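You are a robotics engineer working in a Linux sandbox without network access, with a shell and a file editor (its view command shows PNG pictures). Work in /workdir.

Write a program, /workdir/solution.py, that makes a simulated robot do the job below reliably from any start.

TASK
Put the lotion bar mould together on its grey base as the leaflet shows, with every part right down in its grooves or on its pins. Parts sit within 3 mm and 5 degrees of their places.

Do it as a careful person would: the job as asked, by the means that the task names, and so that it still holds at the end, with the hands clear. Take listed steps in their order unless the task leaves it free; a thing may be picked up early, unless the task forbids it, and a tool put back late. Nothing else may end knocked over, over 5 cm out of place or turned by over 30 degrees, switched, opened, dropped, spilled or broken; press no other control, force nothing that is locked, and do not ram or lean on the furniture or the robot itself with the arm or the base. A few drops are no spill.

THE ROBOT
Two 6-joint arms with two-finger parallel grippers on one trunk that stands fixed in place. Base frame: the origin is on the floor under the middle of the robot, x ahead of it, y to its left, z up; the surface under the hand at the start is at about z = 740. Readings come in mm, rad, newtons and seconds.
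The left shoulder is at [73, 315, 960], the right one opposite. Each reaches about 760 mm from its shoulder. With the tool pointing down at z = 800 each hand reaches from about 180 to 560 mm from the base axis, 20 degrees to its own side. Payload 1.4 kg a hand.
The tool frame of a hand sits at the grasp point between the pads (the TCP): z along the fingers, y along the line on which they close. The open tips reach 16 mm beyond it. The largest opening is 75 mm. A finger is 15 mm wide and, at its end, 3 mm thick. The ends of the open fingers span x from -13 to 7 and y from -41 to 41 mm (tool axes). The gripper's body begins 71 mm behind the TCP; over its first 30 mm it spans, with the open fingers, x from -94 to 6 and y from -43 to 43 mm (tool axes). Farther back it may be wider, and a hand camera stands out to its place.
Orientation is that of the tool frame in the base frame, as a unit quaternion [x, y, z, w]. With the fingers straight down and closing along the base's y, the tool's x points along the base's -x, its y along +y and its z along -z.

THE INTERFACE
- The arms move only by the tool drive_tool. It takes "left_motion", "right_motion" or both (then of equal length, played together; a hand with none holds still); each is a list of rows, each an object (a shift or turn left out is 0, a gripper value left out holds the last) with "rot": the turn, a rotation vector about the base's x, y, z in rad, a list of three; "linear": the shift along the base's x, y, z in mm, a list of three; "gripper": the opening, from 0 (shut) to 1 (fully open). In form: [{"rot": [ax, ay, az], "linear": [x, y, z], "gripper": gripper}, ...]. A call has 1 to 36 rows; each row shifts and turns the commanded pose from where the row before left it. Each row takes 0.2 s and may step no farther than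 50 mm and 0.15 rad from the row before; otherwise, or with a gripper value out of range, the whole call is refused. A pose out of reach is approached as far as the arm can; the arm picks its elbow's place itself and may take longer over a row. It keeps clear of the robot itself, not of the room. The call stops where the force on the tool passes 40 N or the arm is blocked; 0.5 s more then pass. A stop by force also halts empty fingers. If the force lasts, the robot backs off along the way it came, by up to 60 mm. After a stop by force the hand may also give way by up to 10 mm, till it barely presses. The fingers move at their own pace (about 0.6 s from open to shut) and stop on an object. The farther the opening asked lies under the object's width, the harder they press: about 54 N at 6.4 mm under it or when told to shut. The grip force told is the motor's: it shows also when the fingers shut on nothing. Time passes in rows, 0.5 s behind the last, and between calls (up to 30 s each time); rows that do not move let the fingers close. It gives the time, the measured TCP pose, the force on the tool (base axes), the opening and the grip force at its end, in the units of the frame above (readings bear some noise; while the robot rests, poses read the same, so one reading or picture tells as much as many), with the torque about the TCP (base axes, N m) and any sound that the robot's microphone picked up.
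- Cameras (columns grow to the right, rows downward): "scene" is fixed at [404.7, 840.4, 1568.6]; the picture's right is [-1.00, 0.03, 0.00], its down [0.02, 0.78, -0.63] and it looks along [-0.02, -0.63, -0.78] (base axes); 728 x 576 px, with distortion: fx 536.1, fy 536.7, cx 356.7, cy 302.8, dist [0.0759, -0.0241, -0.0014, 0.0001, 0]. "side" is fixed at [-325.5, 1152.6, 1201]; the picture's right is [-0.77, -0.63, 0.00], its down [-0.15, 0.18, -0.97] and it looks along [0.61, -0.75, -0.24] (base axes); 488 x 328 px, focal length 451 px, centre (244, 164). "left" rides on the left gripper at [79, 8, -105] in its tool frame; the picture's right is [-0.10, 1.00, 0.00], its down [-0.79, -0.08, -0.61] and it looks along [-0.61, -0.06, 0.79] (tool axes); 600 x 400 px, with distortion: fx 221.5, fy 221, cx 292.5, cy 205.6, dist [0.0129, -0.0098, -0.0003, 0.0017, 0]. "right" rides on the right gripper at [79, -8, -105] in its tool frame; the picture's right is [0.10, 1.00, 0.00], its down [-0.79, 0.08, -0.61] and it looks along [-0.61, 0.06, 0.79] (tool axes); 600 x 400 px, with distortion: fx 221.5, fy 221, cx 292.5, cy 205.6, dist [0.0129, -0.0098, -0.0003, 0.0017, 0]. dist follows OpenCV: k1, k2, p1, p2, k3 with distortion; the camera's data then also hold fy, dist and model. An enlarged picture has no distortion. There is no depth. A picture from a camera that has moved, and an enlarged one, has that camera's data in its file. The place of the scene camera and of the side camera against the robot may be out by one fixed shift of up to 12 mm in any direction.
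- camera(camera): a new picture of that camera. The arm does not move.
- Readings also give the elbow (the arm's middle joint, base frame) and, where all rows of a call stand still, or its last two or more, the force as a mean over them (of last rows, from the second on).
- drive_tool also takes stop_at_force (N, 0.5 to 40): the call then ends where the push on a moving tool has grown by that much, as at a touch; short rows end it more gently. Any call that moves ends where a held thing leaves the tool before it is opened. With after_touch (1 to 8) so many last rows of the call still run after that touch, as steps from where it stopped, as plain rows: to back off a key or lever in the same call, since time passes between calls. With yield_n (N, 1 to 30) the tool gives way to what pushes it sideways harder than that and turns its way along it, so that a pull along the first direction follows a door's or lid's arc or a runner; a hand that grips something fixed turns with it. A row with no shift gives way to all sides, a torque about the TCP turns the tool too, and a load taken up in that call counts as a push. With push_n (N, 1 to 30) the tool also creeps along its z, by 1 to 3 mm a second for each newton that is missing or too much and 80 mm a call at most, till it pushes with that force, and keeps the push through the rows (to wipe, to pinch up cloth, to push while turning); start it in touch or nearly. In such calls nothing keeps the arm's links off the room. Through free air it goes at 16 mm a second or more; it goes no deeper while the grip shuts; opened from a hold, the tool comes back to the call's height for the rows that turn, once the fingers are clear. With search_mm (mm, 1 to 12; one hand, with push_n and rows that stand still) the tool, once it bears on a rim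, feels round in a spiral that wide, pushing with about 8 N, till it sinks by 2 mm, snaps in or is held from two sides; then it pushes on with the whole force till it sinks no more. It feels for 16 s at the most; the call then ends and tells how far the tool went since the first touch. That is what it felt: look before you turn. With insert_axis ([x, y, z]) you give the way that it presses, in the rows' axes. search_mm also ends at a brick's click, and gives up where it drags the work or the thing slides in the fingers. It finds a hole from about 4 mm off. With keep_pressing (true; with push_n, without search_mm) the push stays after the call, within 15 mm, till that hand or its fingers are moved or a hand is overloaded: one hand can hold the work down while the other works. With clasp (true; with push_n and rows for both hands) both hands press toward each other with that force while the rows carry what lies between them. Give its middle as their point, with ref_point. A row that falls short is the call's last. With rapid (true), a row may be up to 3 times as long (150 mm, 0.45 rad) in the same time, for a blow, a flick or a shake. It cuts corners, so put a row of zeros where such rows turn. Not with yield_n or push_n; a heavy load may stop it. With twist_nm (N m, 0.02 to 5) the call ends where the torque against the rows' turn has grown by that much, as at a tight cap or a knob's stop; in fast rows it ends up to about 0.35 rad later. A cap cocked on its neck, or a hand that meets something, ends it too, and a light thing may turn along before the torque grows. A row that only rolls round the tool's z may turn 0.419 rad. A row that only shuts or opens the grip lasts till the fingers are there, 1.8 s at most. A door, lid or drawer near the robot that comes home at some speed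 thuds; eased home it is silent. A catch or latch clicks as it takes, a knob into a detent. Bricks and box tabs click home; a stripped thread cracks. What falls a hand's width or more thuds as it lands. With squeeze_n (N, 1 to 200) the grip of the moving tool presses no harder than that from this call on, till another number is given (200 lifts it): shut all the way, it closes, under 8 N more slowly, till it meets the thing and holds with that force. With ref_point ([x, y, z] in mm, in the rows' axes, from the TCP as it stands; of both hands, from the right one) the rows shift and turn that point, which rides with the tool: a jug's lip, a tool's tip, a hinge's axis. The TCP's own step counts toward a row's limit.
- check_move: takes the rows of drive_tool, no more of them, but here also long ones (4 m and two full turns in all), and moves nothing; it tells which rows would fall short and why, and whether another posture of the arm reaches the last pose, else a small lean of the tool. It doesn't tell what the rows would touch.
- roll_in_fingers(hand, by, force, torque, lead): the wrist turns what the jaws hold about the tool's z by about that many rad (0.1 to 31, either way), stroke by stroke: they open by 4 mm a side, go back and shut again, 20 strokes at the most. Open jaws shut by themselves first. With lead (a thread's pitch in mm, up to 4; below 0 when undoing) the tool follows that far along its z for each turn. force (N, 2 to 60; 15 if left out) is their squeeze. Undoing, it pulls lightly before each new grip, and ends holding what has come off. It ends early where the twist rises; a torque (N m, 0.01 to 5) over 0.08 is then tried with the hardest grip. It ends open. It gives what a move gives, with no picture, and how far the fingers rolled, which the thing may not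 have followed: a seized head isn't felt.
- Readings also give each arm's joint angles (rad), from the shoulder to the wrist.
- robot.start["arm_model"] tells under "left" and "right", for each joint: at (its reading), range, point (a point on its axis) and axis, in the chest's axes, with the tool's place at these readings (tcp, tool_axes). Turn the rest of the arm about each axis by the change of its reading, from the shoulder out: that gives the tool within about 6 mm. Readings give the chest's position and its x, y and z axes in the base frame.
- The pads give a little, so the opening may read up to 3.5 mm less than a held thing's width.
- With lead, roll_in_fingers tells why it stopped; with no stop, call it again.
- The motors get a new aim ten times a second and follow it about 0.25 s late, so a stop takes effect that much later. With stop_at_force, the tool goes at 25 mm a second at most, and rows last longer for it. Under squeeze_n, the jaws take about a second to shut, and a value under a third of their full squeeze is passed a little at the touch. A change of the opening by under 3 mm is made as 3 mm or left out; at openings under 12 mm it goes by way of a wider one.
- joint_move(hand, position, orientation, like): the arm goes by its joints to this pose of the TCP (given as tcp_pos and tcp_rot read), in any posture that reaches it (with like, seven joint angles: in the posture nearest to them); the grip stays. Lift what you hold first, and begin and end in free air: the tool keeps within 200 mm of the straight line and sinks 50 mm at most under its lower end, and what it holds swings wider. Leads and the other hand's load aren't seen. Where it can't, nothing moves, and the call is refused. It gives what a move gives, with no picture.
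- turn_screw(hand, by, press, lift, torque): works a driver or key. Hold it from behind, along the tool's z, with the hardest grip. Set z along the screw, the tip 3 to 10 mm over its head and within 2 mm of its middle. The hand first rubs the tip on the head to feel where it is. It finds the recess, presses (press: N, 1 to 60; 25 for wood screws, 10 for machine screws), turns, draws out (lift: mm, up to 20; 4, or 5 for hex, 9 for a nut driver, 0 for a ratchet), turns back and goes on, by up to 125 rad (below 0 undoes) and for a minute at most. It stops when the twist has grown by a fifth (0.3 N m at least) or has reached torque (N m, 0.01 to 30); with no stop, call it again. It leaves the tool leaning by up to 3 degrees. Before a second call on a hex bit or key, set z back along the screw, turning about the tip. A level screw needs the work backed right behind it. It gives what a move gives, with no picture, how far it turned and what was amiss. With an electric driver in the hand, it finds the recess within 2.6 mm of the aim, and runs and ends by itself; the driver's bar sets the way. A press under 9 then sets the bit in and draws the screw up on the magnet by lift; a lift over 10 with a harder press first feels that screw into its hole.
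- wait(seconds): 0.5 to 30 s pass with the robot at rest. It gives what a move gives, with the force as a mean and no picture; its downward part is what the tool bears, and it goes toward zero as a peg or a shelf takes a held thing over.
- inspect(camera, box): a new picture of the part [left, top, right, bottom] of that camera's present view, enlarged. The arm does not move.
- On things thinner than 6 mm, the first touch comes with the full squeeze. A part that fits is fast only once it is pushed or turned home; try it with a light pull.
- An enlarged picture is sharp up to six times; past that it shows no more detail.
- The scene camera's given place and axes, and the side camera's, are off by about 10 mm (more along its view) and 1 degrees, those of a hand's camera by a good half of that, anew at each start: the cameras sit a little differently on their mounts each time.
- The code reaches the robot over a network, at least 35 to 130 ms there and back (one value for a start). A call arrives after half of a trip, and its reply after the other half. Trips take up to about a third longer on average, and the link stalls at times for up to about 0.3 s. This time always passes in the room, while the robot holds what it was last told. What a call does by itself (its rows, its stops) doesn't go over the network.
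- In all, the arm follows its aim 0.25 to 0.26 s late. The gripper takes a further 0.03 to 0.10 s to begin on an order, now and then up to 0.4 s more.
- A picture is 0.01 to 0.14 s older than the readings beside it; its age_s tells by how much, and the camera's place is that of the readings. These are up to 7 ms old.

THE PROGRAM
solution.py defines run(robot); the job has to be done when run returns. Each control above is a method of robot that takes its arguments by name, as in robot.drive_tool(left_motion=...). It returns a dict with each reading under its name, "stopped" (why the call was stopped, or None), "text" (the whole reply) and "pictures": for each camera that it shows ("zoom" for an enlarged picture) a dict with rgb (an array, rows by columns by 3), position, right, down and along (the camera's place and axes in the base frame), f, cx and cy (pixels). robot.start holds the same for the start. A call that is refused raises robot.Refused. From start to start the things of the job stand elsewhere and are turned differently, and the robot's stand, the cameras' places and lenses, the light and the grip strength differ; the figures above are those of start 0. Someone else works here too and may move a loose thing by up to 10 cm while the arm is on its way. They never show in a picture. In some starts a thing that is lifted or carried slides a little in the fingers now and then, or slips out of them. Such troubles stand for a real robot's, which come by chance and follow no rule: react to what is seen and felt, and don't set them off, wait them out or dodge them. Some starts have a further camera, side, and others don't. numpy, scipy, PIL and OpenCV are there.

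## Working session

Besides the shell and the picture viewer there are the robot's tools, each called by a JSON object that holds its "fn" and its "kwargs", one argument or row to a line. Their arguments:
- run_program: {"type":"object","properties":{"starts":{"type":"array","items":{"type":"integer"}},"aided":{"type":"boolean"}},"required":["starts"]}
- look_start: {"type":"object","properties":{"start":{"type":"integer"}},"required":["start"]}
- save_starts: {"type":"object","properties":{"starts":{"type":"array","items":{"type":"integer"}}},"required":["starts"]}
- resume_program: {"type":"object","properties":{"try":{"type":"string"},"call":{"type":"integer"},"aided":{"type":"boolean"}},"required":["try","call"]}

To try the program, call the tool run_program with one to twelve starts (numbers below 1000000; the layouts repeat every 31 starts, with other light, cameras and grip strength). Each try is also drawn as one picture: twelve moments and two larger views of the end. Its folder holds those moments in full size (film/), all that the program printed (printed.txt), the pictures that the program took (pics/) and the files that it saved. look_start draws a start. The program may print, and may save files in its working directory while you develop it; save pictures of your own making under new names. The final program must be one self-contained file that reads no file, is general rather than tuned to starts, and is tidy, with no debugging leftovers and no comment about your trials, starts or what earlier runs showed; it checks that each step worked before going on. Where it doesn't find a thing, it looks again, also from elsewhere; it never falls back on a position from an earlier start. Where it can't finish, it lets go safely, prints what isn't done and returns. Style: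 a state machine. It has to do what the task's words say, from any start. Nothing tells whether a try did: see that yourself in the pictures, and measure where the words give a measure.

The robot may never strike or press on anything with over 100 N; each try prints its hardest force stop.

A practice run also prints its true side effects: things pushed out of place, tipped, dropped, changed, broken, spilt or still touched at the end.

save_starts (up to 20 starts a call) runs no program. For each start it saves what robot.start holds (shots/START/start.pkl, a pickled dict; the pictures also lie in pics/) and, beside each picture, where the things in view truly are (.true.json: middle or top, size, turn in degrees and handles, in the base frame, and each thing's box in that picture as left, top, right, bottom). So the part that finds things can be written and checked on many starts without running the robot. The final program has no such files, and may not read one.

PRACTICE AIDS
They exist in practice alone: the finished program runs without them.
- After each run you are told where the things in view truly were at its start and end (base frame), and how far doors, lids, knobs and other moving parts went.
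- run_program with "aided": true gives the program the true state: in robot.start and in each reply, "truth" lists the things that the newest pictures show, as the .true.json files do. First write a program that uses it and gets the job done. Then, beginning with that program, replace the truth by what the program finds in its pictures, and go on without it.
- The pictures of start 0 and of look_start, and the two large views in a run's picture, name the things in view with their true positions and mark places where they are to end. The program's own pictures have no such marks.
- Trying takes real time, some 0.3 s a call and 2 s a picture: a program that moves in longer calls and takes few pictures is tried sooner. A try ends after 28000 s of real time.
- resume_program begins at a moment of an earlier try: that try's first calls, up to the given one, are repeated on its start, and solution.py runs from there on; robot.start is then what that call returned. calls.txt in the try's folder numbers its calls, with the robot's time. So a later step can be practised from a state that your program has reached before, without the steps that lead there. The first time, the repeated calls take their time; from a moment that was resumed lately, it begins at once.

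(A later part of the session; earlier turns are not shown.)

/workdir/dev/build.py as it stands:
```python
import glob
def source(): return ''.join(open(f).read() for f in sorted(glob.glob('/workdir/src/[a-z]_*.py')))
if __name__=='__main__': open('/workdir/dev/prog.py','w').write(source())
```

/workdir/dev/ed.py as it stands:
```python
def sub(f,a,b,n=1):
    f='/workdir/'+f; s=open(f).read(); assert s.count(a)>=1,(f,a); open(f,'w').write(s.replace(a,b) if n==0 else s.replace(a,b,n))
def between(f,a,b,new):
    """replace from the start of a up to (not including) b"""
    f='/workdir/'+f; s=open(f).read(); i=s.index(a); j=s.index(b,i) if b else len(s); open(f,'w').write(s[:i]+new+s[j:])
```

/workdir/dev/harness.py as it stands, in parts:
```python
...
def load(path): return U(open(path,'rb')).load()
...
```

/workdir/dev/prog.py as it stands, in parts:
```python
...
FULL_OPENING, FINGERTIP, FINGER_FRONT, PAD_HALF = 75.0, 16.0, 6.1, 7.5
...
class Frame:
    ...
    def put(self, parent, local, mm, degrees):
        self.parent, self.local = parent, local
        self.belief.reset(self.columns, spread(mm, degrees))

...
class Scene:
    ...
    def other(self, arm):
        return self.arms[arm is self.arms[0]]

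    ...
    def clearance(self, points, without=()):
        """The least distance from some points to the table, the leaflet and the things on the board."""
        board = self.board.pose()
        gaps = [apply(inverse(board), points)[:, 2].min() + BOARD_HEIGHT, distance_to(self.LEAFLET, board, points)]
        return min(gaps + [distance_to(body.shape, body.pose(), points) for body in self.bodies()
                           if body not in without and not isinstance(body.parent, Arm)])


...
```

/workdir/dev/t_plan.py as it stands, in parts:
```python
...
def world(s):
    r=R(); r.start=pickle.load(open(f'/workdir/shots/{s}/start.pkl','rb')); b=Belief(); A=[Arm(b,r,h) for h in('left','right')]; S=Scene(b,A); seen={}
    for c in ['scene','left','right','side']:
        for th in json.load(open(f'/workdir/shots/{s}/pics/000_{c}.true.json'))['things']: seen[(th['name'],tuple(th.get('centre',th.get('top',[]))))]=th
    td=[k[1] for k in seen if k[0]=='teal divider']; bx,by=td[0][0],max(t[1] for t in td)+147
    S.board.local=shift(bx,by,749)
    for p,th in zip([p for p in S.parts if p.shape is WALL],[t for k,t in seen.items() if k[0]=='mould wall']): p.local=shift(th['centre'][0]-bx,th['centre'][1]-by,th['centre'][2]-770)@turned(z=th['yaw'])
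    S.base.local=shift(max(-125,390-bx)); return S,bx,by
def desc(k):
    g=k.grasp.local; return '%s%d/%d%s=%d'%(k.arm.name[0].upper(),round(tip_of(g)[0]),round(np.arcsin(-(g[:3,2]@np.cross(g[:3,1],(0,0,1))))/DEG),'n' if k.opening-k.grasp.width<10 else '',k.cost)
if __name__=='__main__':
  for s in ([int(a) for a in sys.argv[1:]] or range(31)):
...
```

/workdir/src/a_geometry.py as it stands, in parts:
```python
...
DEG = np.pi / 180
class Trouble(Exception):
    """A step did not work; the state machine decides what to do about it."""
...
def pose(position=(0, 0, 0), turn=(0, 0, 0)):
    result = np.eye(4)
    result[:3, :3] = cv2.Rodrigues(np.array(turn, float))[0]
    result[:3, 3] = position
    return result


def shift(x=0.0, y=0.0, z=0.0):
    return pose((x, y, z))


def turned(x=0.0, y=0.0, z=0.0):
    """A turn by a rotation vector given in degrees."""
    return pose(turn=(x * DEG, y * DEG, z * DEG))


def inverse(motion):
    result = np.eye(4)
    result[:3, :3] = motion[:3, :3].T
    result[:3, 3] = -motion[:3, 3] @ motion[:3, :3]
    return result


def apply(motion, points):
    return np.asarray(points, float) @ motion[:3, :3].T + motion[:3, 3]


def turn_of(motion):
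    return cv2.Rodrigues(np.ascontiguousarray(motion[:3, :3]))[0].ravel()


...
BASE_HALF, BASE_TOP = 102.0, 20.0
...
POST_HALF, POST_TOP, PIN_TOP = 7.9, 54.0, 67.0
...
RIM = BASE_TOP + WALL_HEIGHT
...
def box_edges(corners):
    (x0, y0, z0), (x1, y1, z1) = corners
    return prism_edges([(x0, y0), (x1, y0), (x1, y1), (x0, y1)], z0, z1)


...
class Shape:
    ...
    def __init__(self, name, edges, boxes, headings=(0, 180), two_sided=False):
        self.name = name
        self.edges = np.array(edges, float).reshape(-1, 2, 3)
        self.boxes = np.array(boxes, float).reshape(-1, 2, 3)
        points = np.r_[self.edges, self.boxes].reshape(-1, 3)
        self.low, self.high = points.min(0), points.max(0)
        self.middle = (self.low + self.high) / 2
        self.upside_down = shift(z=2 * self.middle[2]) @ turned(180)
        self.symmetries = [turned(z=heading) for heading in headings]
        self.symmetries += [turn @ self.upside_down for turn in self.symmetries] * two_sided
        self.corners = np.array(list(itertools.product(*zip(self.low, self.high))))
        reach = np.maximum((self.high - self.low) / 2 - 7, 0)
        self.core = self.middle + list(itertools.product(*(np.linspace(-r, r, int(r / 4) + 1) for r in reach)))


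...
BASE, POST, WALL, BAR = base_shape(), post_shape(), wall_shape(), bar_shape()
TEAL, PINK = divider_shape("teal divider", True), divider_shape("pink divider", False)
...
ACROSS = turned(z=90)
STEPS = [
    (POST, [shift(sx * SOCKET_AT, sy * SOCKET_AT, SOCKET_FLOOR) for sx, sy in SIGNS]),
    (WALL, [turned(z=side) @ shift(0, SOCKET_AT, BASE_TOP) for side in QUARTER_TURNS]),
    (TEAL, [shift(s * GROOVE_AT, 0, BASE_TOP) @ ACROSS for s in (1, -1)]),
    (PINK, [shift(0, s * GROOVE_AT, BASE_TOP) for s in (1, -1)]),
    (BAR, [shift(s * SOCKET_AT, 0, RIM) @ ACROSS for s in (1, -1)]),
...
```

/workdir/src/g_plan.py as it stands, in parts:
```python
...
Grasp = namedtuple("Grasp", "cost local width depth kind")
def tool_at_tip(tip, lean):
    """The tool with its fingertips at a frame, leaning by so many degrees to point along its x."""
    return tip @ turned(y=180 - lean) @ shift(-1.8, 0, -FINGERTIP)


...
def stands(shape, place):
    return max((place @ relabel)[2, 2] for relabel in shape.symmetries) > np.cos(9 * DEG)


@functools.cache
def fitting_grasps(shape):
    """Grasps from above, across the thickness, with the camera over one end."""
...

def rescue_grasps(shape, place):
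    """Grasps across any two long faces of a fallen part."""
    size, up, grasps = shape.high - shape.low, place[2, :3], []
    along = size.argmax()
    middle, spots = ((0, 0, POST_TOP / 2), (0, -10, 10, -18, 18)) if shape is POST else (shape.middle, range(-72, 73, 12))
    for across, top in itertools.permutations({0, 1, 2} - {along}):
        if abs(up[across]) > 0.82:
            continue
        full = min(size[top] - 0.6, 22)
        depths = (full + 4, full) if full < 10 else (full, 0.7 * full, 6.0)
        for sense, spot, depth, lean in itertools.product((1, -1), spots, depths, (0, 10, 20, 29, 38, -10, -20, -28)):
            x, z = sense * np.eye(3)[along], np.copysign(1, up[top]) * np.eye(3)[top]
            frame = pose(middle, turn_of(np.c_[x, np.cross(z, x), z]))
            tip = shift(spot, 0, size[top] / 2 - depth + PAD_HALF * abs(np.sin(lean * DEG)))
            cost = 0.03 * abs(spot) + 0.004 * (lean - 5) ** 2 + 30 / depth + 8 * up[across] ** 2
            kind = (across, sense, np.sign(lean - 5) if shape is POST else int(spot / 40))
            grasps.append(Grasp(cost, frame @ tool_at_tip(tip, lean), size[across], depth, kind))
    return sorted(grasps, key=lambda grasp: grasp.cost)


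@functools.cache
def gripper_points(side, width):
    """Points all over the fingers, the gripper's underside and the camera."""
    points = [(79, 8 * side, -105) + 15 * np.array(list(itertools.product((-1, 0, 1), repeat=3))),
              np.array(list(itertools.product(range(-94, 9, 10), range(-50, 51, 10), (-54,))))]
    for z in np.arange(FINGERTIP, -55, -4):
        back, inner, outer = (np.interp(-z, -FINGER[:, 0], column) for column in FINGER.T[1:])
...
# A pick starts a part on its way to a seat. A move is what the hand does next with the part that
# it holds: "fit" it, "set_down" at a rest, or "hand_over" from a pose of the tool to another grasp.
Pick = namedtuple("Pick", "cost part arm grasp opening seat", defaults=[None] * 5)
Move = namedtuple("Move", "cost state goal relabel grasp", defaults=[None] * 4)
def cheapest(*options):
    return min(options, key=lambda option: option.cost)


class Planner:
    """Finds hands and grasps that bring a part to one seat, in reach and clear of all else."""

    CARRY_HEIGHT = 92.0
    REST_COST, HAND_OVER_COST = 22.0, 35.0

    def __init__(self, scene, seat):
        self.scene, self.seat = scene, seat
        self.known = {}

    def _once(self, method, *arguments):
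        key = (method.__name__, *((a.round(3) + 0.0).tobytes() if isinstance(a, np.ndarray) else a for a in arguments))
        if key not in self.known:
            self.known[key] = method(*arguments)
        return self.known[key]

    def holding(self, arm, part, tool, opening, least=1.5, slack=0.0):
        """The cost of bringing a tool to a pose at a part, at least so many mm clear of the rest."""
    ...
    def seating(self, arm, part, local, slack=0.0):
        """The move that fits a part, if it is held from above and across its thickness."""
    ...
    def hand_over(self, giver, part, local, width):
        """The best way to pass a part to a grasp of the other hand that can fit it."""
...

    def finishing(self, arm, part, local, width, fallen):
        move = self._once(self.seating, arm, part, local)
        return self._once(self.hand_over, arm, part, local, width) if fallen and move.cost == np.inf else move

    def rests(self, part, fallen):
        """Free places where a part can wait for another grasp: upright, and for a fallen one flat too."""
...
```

```bash
cd /workdir; cat > /tmp/e1.py <<'E'
import sys; sys.path.insert(0,'/workdir/dev')
from ed import *
sub('src/a_geometry.py','''        self.upside_down = shift''','''        self.axis = np.eye(3)[(self.high - self.low).argmax()]
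        self.upside_down = shift''')
between('src/g_plan.py','def rescue_grasps','@functools.cache\ndef gripper_points','''def rescue_grasps(shape, place):
    """Grasps across any two long faces of a part."""
    size, up, grasps = shape.high - shape.low, place[2, :3], []
    middle, spots = ((0, 0, POST_TOP / 2), (0, -10, 10, -18, 18)) if shape is POST else (shape.middle, range(-72, 73, 12))
    for across, top in itertools.permutations(np.flatnonzero(shape.axis == 0)):
        if abs(up[across]) > 0.92:
            continue
        full = min(size[top] - 0.6, 22)
        depths = (full + 4, full) if full < 10 else (full, 0.7 * full, 6.0)
        for sense, spot, depth, lean in itertools.product((1, -1), spots, depths, (0, 10, 20, 29, 38, -10, -20, -28)):
            x, z = sense * shape.axis, np.copysign(1, up[top]) * np.eye(3)[top]
            frame = pose(middle, turn_of(np.c_[x, np.cross(z, x), z]))
            tip = shift(spot, 0, size[top] / 2 - depth + PAD_HALF * abs(np.sin(lean * DEG)))
            cost = 12 + 0.03 * abs(spot) + 0.004 * (lean - 5) ** 2 + 30 / depth + 8 * up[across] ** 2
            kind = (across, sense, np.sign(lean - 5) * (1 + (lean > 25)) if shape is POST else int(spot / 40))
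            grasps.append(Grasp(cost, frame @ tool_at_tip(tip, lean), size[across], depth, kind))
    return sorted(grasps, key=lambda grasp: grasp.cost)


def askew(shape, grasp, tilt):
    """The tool of a grasp, rolled about the part's length: shutting the fingers rolls the part after it."""
    pivot = shift(*apply(grasp.local, (0, 0, FINGERTIP - grasp.depth / 2)))
    return pivot @ turned(*tilt * shape.axis) @ inverse(pivot) @ grasp.local


''')
sub('src/g_plan.py','''"cost part arm grasp opening seat", defaults=[None] * 5''','''"cost part arm grasp approach opening seat", defaults=[None] * 6''')
sub('src/g_plan.py','''    """Finds hands and grasps that bring a part to one seat, in reach and clear of all else."""
''','''    """Finds hands and grasps that bring a part to one seat, in reach and clear of all else.

    A thorough planner also takes parts askew, lays them flat, and hands them from hand to hand.
    """
''')
sub('src/g_plan.py','''    def __init__(self, scene, seat):
        self.scene, self.seat = scene, seat''','''    def __init__(self, scene, seat, thorough):
        self.scene, self.seat, self.thorough = scene, seat, thorough''')
between('src/g_plan.py','    def finishing',None,'''    def rests(self, part):
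        """Free places where a part can wait for another grasp."""
        scene, shape = self.scene, part.shape
        base, board = scene.base.pose(), scene.board.pose()
        spots = [base @ shift(x, y, BASE_TOP) for x in (-40, 10) for y in (-45, 0, 45)]
        attitudes = [np.eye(4)] * (shape not in (TEAL, PINK))
        if self.thorough:
            spots += [board @ shift(x, y) for x in (-100, -20) for y in (-250, -170, 170, 250)]
            attitudes += [turned(90), turned(-90)] * (shape is not BAR)
        places = [base @ shift(x, 0, RIM) @ ACROSS for x in (-48, 0, 48)] if shape is BAR else []
        for spot, heading, attitude in itertools.product(spots, range(0, 180, 45), attitudes):
            corners = apply(attitude, shape.corners)
            places.append(spot @ turned(z=heading) @ shift(*-corners.mean(0)[:2], -corners[:, 2].min()) @ attitude)
        outline = np.concatenate([np.linspace(*edge, 20) for edge in np.array(box_edges((shape.low, shape.high)))])
        return [place for place in places if scene.clearance(apply(place, outline) + (0, 0, 9), [part]) > 8]

    def grasps(self, part, place):
        """All hands and grasps for a part at a place, the likeliest first."""
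        upright = stands(part.shape, place)
        grasps = fitting_grasps(part.shape) * int(upright)
        if self.thorough or not upright or part.shape is BAR:
            grasps = grasps + rescue_grasps(part.shape, place)
        return [(arm, grasp) for grasp in grasps if (place @ grasp.local)[2, 2] < -0.3 for arm in self.scene.arms]

    def take(self, part, place, arm, grasp):
        """The best way to set the open fingers around a part for one grasp."""
        best, upright = Pick(np.inf), stands(part.shape, place)
        tilts = (0, 11, -11, 22, -22) if self.thorough and (part.shape is WALL or not upright) else (0,)
        for tilt, play in itertools.product(tilts, (14, 8)):
            cost, sine = grasp.cost + 0.5 * (14 - play) + 0.8 * abs(tilt), abs(np.sin(tilt * DEG))
            if cost < best.cost and grasp.width * sine < 0.5 * grasp.depth:
                approach, opening = askew(part.shape, grasp, tilt), grasp.width + 1.2 * sine * grasp.depth + play
                cost += self.holding(arm, part, place @ approach, opening, 1.5 if grasp.depth > 14 else 0.3)
                best = cheapest(best, Pick(cost, part, arm, grasp, approach, opening, self.seat))
        return best

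    def variety(self, part, place):
        """The best pick of each kind."""
        picks = {}
        for arm, grasp in self.grasps(part, place):
            known = picks.get((arm, grasp.kind), Pick(np.inf))
            if grasp.cost < known.cost - 2:
                picks[arm, grasp.kind] = cheapest(known, self.take(part, place, arm, grasp))
        return sorted((pick for pick in picks.values() if pick.cost < np.inf), key=lambda pick: pick.cost)

    def direct(self, part, place):
        """The best pick at a place that needs no rest on its way."""
        best = Pick(np.inf)
        for arm, grasp in self.grasps(part, place):
            onward = self._once(self.seating, arm, part, grasp.local).cost if grasp.cost < best.cost else np.inf
            if grasp.cost + onward < best.cost:
                pick = self.take(part, place, arm, grasp)
                best = cheapest(best, pick._replace(cost=pick.cost + onward))
        for pick in self._once(self.variety, part, place) if self.thorough and best.cost > self.HAND_OVER_COST else []:
            if pick.cost + self.HAND_OVER_COST < best.cost - 5:
                move = self._once(self.hand_over, pick.arm, part, pick.grasp.local, pick.grasp.width)
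                best = cheapest(best, pick._replace(cost=pick.cost + move.cost))
        return best

    def resting(self, arm, part, local, width, bound, slack=0.0):
        """The best move to a rest from which the part can be fitted, if it costs less than a bound."""
        shape, options = part.shape, []
        for place, relabel in itertools.product(self._once(self.rests, part), shape.symmetries):
            flat = not stands(shape, place)
            cost = self.REST_COST + self.holding(arm, part, place @ relabel @ local, width + 8, 0.2, slack)
            options.append((cost + self.HAND_OVER_COST * flat, cost, place, relabel))
        best = Move(np.inf)
        for least, cost, place, relabel in sorted(options, key=lambda option: option[0]):
            if least >= min(bound, best.cost - 8):
                break
            best = cheapest(best, Move(cost + self._once(self.direct, part, place).cost, "set_down",
                                       inverse(self.scene.base.pose()) @ place @ relabel))
        return best

    def pick(self, parts):
        """The best start for bringing one of the parts to the seat."""
        best = cheapest(*(self.direct(part, part.pose()) for part in parts))
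        if best.cost > self.REST_COST:
            picks = [pick for part in parts for pick in self._once(self.variety, part, part.pose())]
            for pick in sorted(picks, key=lambda pick: pick.cost):
                if pick.cost + self.REST_COST < best.cost - 8:
                    move = self.resting(pick.arm, pick.part, pick.grasp.local, pick.grasp.width, best.cost - pick.cost)
                    best = cheapest(best, pick._replace(cost=pick.cost + move.cost))
        return best

    def onward(self, arm, part, local, width):
        """The best next move for a part as it has come to lie in the fingers."""
        best = self.seating(arm, part, local, 1.0)
        if best.cost > self.REST_COST + 25:
            if self.thorough:
                best = cheapest(best, self.hand_over(arm, part, local, width))
            best = cheapest(best, self.resting(arm, part, local, width, best.cost, 1.0))
        return best
''')
E
python3 /tmp/e1.py
cat > dev/t_plan2.py <<'E'
from t_plan import *
def plan(S,parts,seats,pick=max):
    for th in (False,True):
        ks=[k for k in (Planner(S,x,th).pick(parts) for x in seats) if k.cost<np.inf]
        if ks: return pick(ks,key=lambda k:k.cost),th
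    raise Trouble('no plan')
def carry(S,k,out):
    arm,g=k.arm,k.grasp
    for _ in range(3):
        for th in (False,True):
            m=Planner(S,k.seat,th).onward(arm,k.part,g.local,g.width)
            if m.cost<np.inf: break
        else: raise Trouble('no route')
        if m.state!='hand_over': break
        arm,g=S.other(arm),m.grasp; out.append('H')
    k.part.put(S.base,m.goal,1,1); return m.state=='fit'
if __name__=='__main__':
  for s in ([int(a) for a in sys.argv[1:]] or range(31)):
    S,bx,by=world(s); out=[]; t=time.time()
    try:
      for shape,seats in STEPS:
        parts=[p for p in S.parts if p.shape is shape]; seats=list(seats); out.append('|'); keep=None
        while seats:
            k,th=plan(S,[keep.part] if keep else parts,[keep.seat] if keep else seats); keep=k
            out.append('T'*th+desc(k))
            if carry(S,k,out): seats=[x for x in seats if x is not k.seat]; parts.remove(k.part); keep=None
            else: out.append('rest')
            if len(out)>45: raise Trouble('loop')
    except Trouble as e: out.append(str(e))
    print(s,int(bx),int(by),' '.join(out),'t%.0f'%(time.time()-t),flush=True)
E
python3 dev/build.py; cd dev; python3 t_plan2.py 13 24 3 7
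```

```text
13 502 -170 | L-2/-18=26 rest R-2/-12=0 L-2/-18=26 rest R-2/-12=0 L-2/-29=24 L-2/-18=0 | R-14/-12=0 R-14/-18=0 R40/-29=7 TR-58/-29=20 | R-14/-12=0 R-14/-12=0 | R-3/-12=0 R-3/-12=0 | R-14/-18=0 R-14/-24=1 t13
24 452 130 | L-2/-18=0 L-2/-12=0 L-2/-12=0 L-2/-18=0 | L-14/-12=0 L-14/-12=0 L-14/-12=0 TL14/-12=17 | L-14/-18=1 R-14/-24=2 | L-3/-29=5 R-3/-29=4 | R-72/-38=22 R-14/-18=0 t10
3 552 80 | L-2/-29=6 L-2/-18=0 L-2/-29=3 L-2/-29=4 | L-14/-29=4 L-14/-18=0 L14/-12=0 L14/-29=6 | R-40/-29=6 R-14/-24=1 | R-3/-29=12 R-3/-24=2 | R-72/-38=25 R-14/-18=0 t12
7 452 130 | L-2/-18=0 L-2/-12=0 L-2/-12=0 L-2/-18=0 | L-14/-12=0 L-14/-12=0 L-14/-12=0 L-14/-12=0 | L-14/-18=1 R-14/-24=2 | L-3/-29=5 R-3/-29=4 | R-72/-38=22 R-14/-18=0 t6
```

```bash
cd /workdir; tail -n 22 runs/021_start6/log.txt | cut -c1-230; ls runs/021_start6/look | tail -n 8; cat dev/looks.py; python3 -c "
import json;print(json.dumps(json.load(open('/workdir/shots/24/pics/000_scene.true.json'))['things'][:3]))"
```

```text
[45]   look r  be0.83/191 bd0.50/74 wl0.67/14 tr0.81/47 tip [-93.1 -81.4  19.2] w0.0 (-107.8 -1.4 0.4 | 0.0 0.0 0.4) [3.3, 0.1, 1.3]
[47]   look l  be0.63/184 bd0.71/63 tr0.99/28 tip [-92.3  87.7  14.5] w0.0 (-107.8 -1.7 0.5 | 0.0 -0.0 0.6) [-0.4, 0.8, 1.3]
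[48]   look r  be0.87/187 bd0.50/73 wl0.74/14 tr0.79/47 tip [-93.1 -81.3  19. ] w0.0 (-108.0 -1.5 0.5 | 0.0 0.0 0.5) [2.6, -0.3, 4.5]
[50]   look l  be0.65/184 bd0.49/63 tr0.95/27 tip [-92.3  87.8  14.6] w0.0 (-108.0 -1.6 0.6 | 0.0 -0.0 0.6) [0.0, -0.5, 2.0]
[51]   look r  be0.88/189 bd0.50/75 wl0.73/14 tr0.77/47 tip [-93.1 -81.4  19. ] w0.0 (-108.2 -1.5 0.5 | 0.0 0.0 0.5) [0.0, -1.2, 4.4]
[53]   look l  be0.72/179 bd0.71/62 tr1.00/27 tip [-92.2  87.5  14.3] w0.0 (-108.2 -1.5 0.6 | -0.0 -0.0 0.5) [2.8, -1.1, 3.7]
[54]   look r  be0.87/190 bd0.50/73 wl0.81/15 tr0.79/47 tip [-93.1 -81.5  19. ] w0.0 (-108.3 -1.5 0.5 | 0.0 -0.0 0.5) [4.3, 0.2, 3.4]
[56]   look l  be0.78/183 bd0.76/62 tr0.96/27 tip [-92.2  87.6  14.4] w0.0 (-108.7 -1.5 0.6 | 0.0 -0.0 0.6) [0.5, 1.2, 4.5]
[57]   look r  be0.90/189 bd0.50/74 wl0.72/14 tr0.74/46 tip [-93.1 -81.5  18.9] w0.0 (-108.8 -1.5 0.6 | 0.0 0.0 0.5) [3.4, -0.3, 5.4]
[59]   look l  be0.84/196 bd0.85/66 tr0.99/29 pr0.79/14 tip [-91.9  88.   29.5] w0.0 (-108.8 -1.2 0.5 | -0.1 0.0 0.4) [-1.0, 0.1, -1.3]
[60]   look r  be0.91/196 bd0.43/75 wl0.69/16 tr0.82/50 tip [-93.1 -82.3  33.6] w0.0 (-108.7 -1.4 0.4 | 0.0 -0.0 0.4) [-0.3, 0.3, -1.7]
[60] STATE choose t=52 real=105 
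[60] STATE pick t=52 real=105 left corner post at (-28.1 344.0 -0.0 | 0.1 -0.0 0.0) goal (87.0 -87.0 8.0 | 0.0 0.0 0.0) final True cost 19 grasp (-8.2 0.0 47.9 | 0.0 -29.0 0.0) open 30
[64]   look l  be0.70/73 bd0.66/382 ct0.85/268 ct0.96/162 ct0.80/330 ct0.88/137 wl0.87/72 wl0.72/152 wl0.79/127 wl0.78/424 tip [ 79.  342.1  97.5] w29.9
[67]   look l  be0.85/35 bd0.64/345 ct0.85/225 ct0.93/160 ct0.83/365 ct0.81/159 wl0.95/69 wl0.74/167 wl0.81/134 wl0.78/411 tip [ 82.5 344.2  77. ] w29.9
[70]   look l  bd0.51/320 ct0.83/207 ct0.85/117 ct0.81/392 ct0.87/65 wl0.87/51 wl0.80/135 wl0.85/150 wl0.77/304 tip [ 82.3 344.3  32.8] w29.9
[73]   look l  bd0.57/301 ct0.81/153 ct0.70/57 ct0.79/392 ct0.74/115 wl0.69/52 wl0.81/134 wl0.82/148 wl0.75/347 tip [ 81.7 344.3  31.6] w15.3
[74] STATE fit t=72 real=118 
[77]   look l  be0.60/164 bd0.74/339 ct0.23/208 wl0.71/116 wl0.93/41 wl0.74/14 tr0.93/167 pr0.86/128 tr0.88/76 pr0.78/31 lr0.93/52 lr0.80/78 tip [ 85.7 -83.  126.6] w15.3
[77] PRINT Trouble in state fit: the corner post is no longer in the fingers as it was
[77] STATE recover t=77 real=124 
[77] seated 
0057.jpg
0059.jpg
0060.jpg
0064.jpg
0067.jpg
0070.jpg
0073.jpg
0077.jpg
"""looks.py RUN n1 n2 ... -> pics/m0.png (overlays)"""
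import sys,glob; sys.path.insert(0,'/workdir/dev')
from dbg import *
d=glob.glob('/workdir/runs/'+sys.argv[1]+'*')[-1]; ims=[]
for n in sys.argv[2:]:
    im=np.array(Image.open('%s/look/%04d.jpg'%(d,int(n)))); cv2.putText(im,n,(5,20),0,.7,(255,0,255),2); ims.append(im)
sheet(ims,1 if max(i.shape[1] for i in ims)>700 else 2)
[{"name": "corner post", "centre": [424.0, 522.0, 782.0], "size": [16.0, 16.0, 67.0], "yaw": -90.0, "tilt": 0, "foot_top_z": [749.0, 816.0], "box": [308, 165, 318, 189]}, {"name": "corner post", "centre": [424.0, 474.0, 782.0], "size": [16.0, 16.0, 67.0], "yaw": -90.0, "tilt": 0, "foot_top_z": [749.0, 816.0], "box": [315, 181, 325, 205]}, {"name": "corner post", "centre": [480.0, 522.0, 782.0], "size": [16.0, 16.0, 67.0], "yaw": -90.0, "tilt": 0, "foot_top_z": [749.0, 816.0], "box": [333, 159, 343, 183]}]
```

View /workdir/runs/021_start6/look/0077.jpg

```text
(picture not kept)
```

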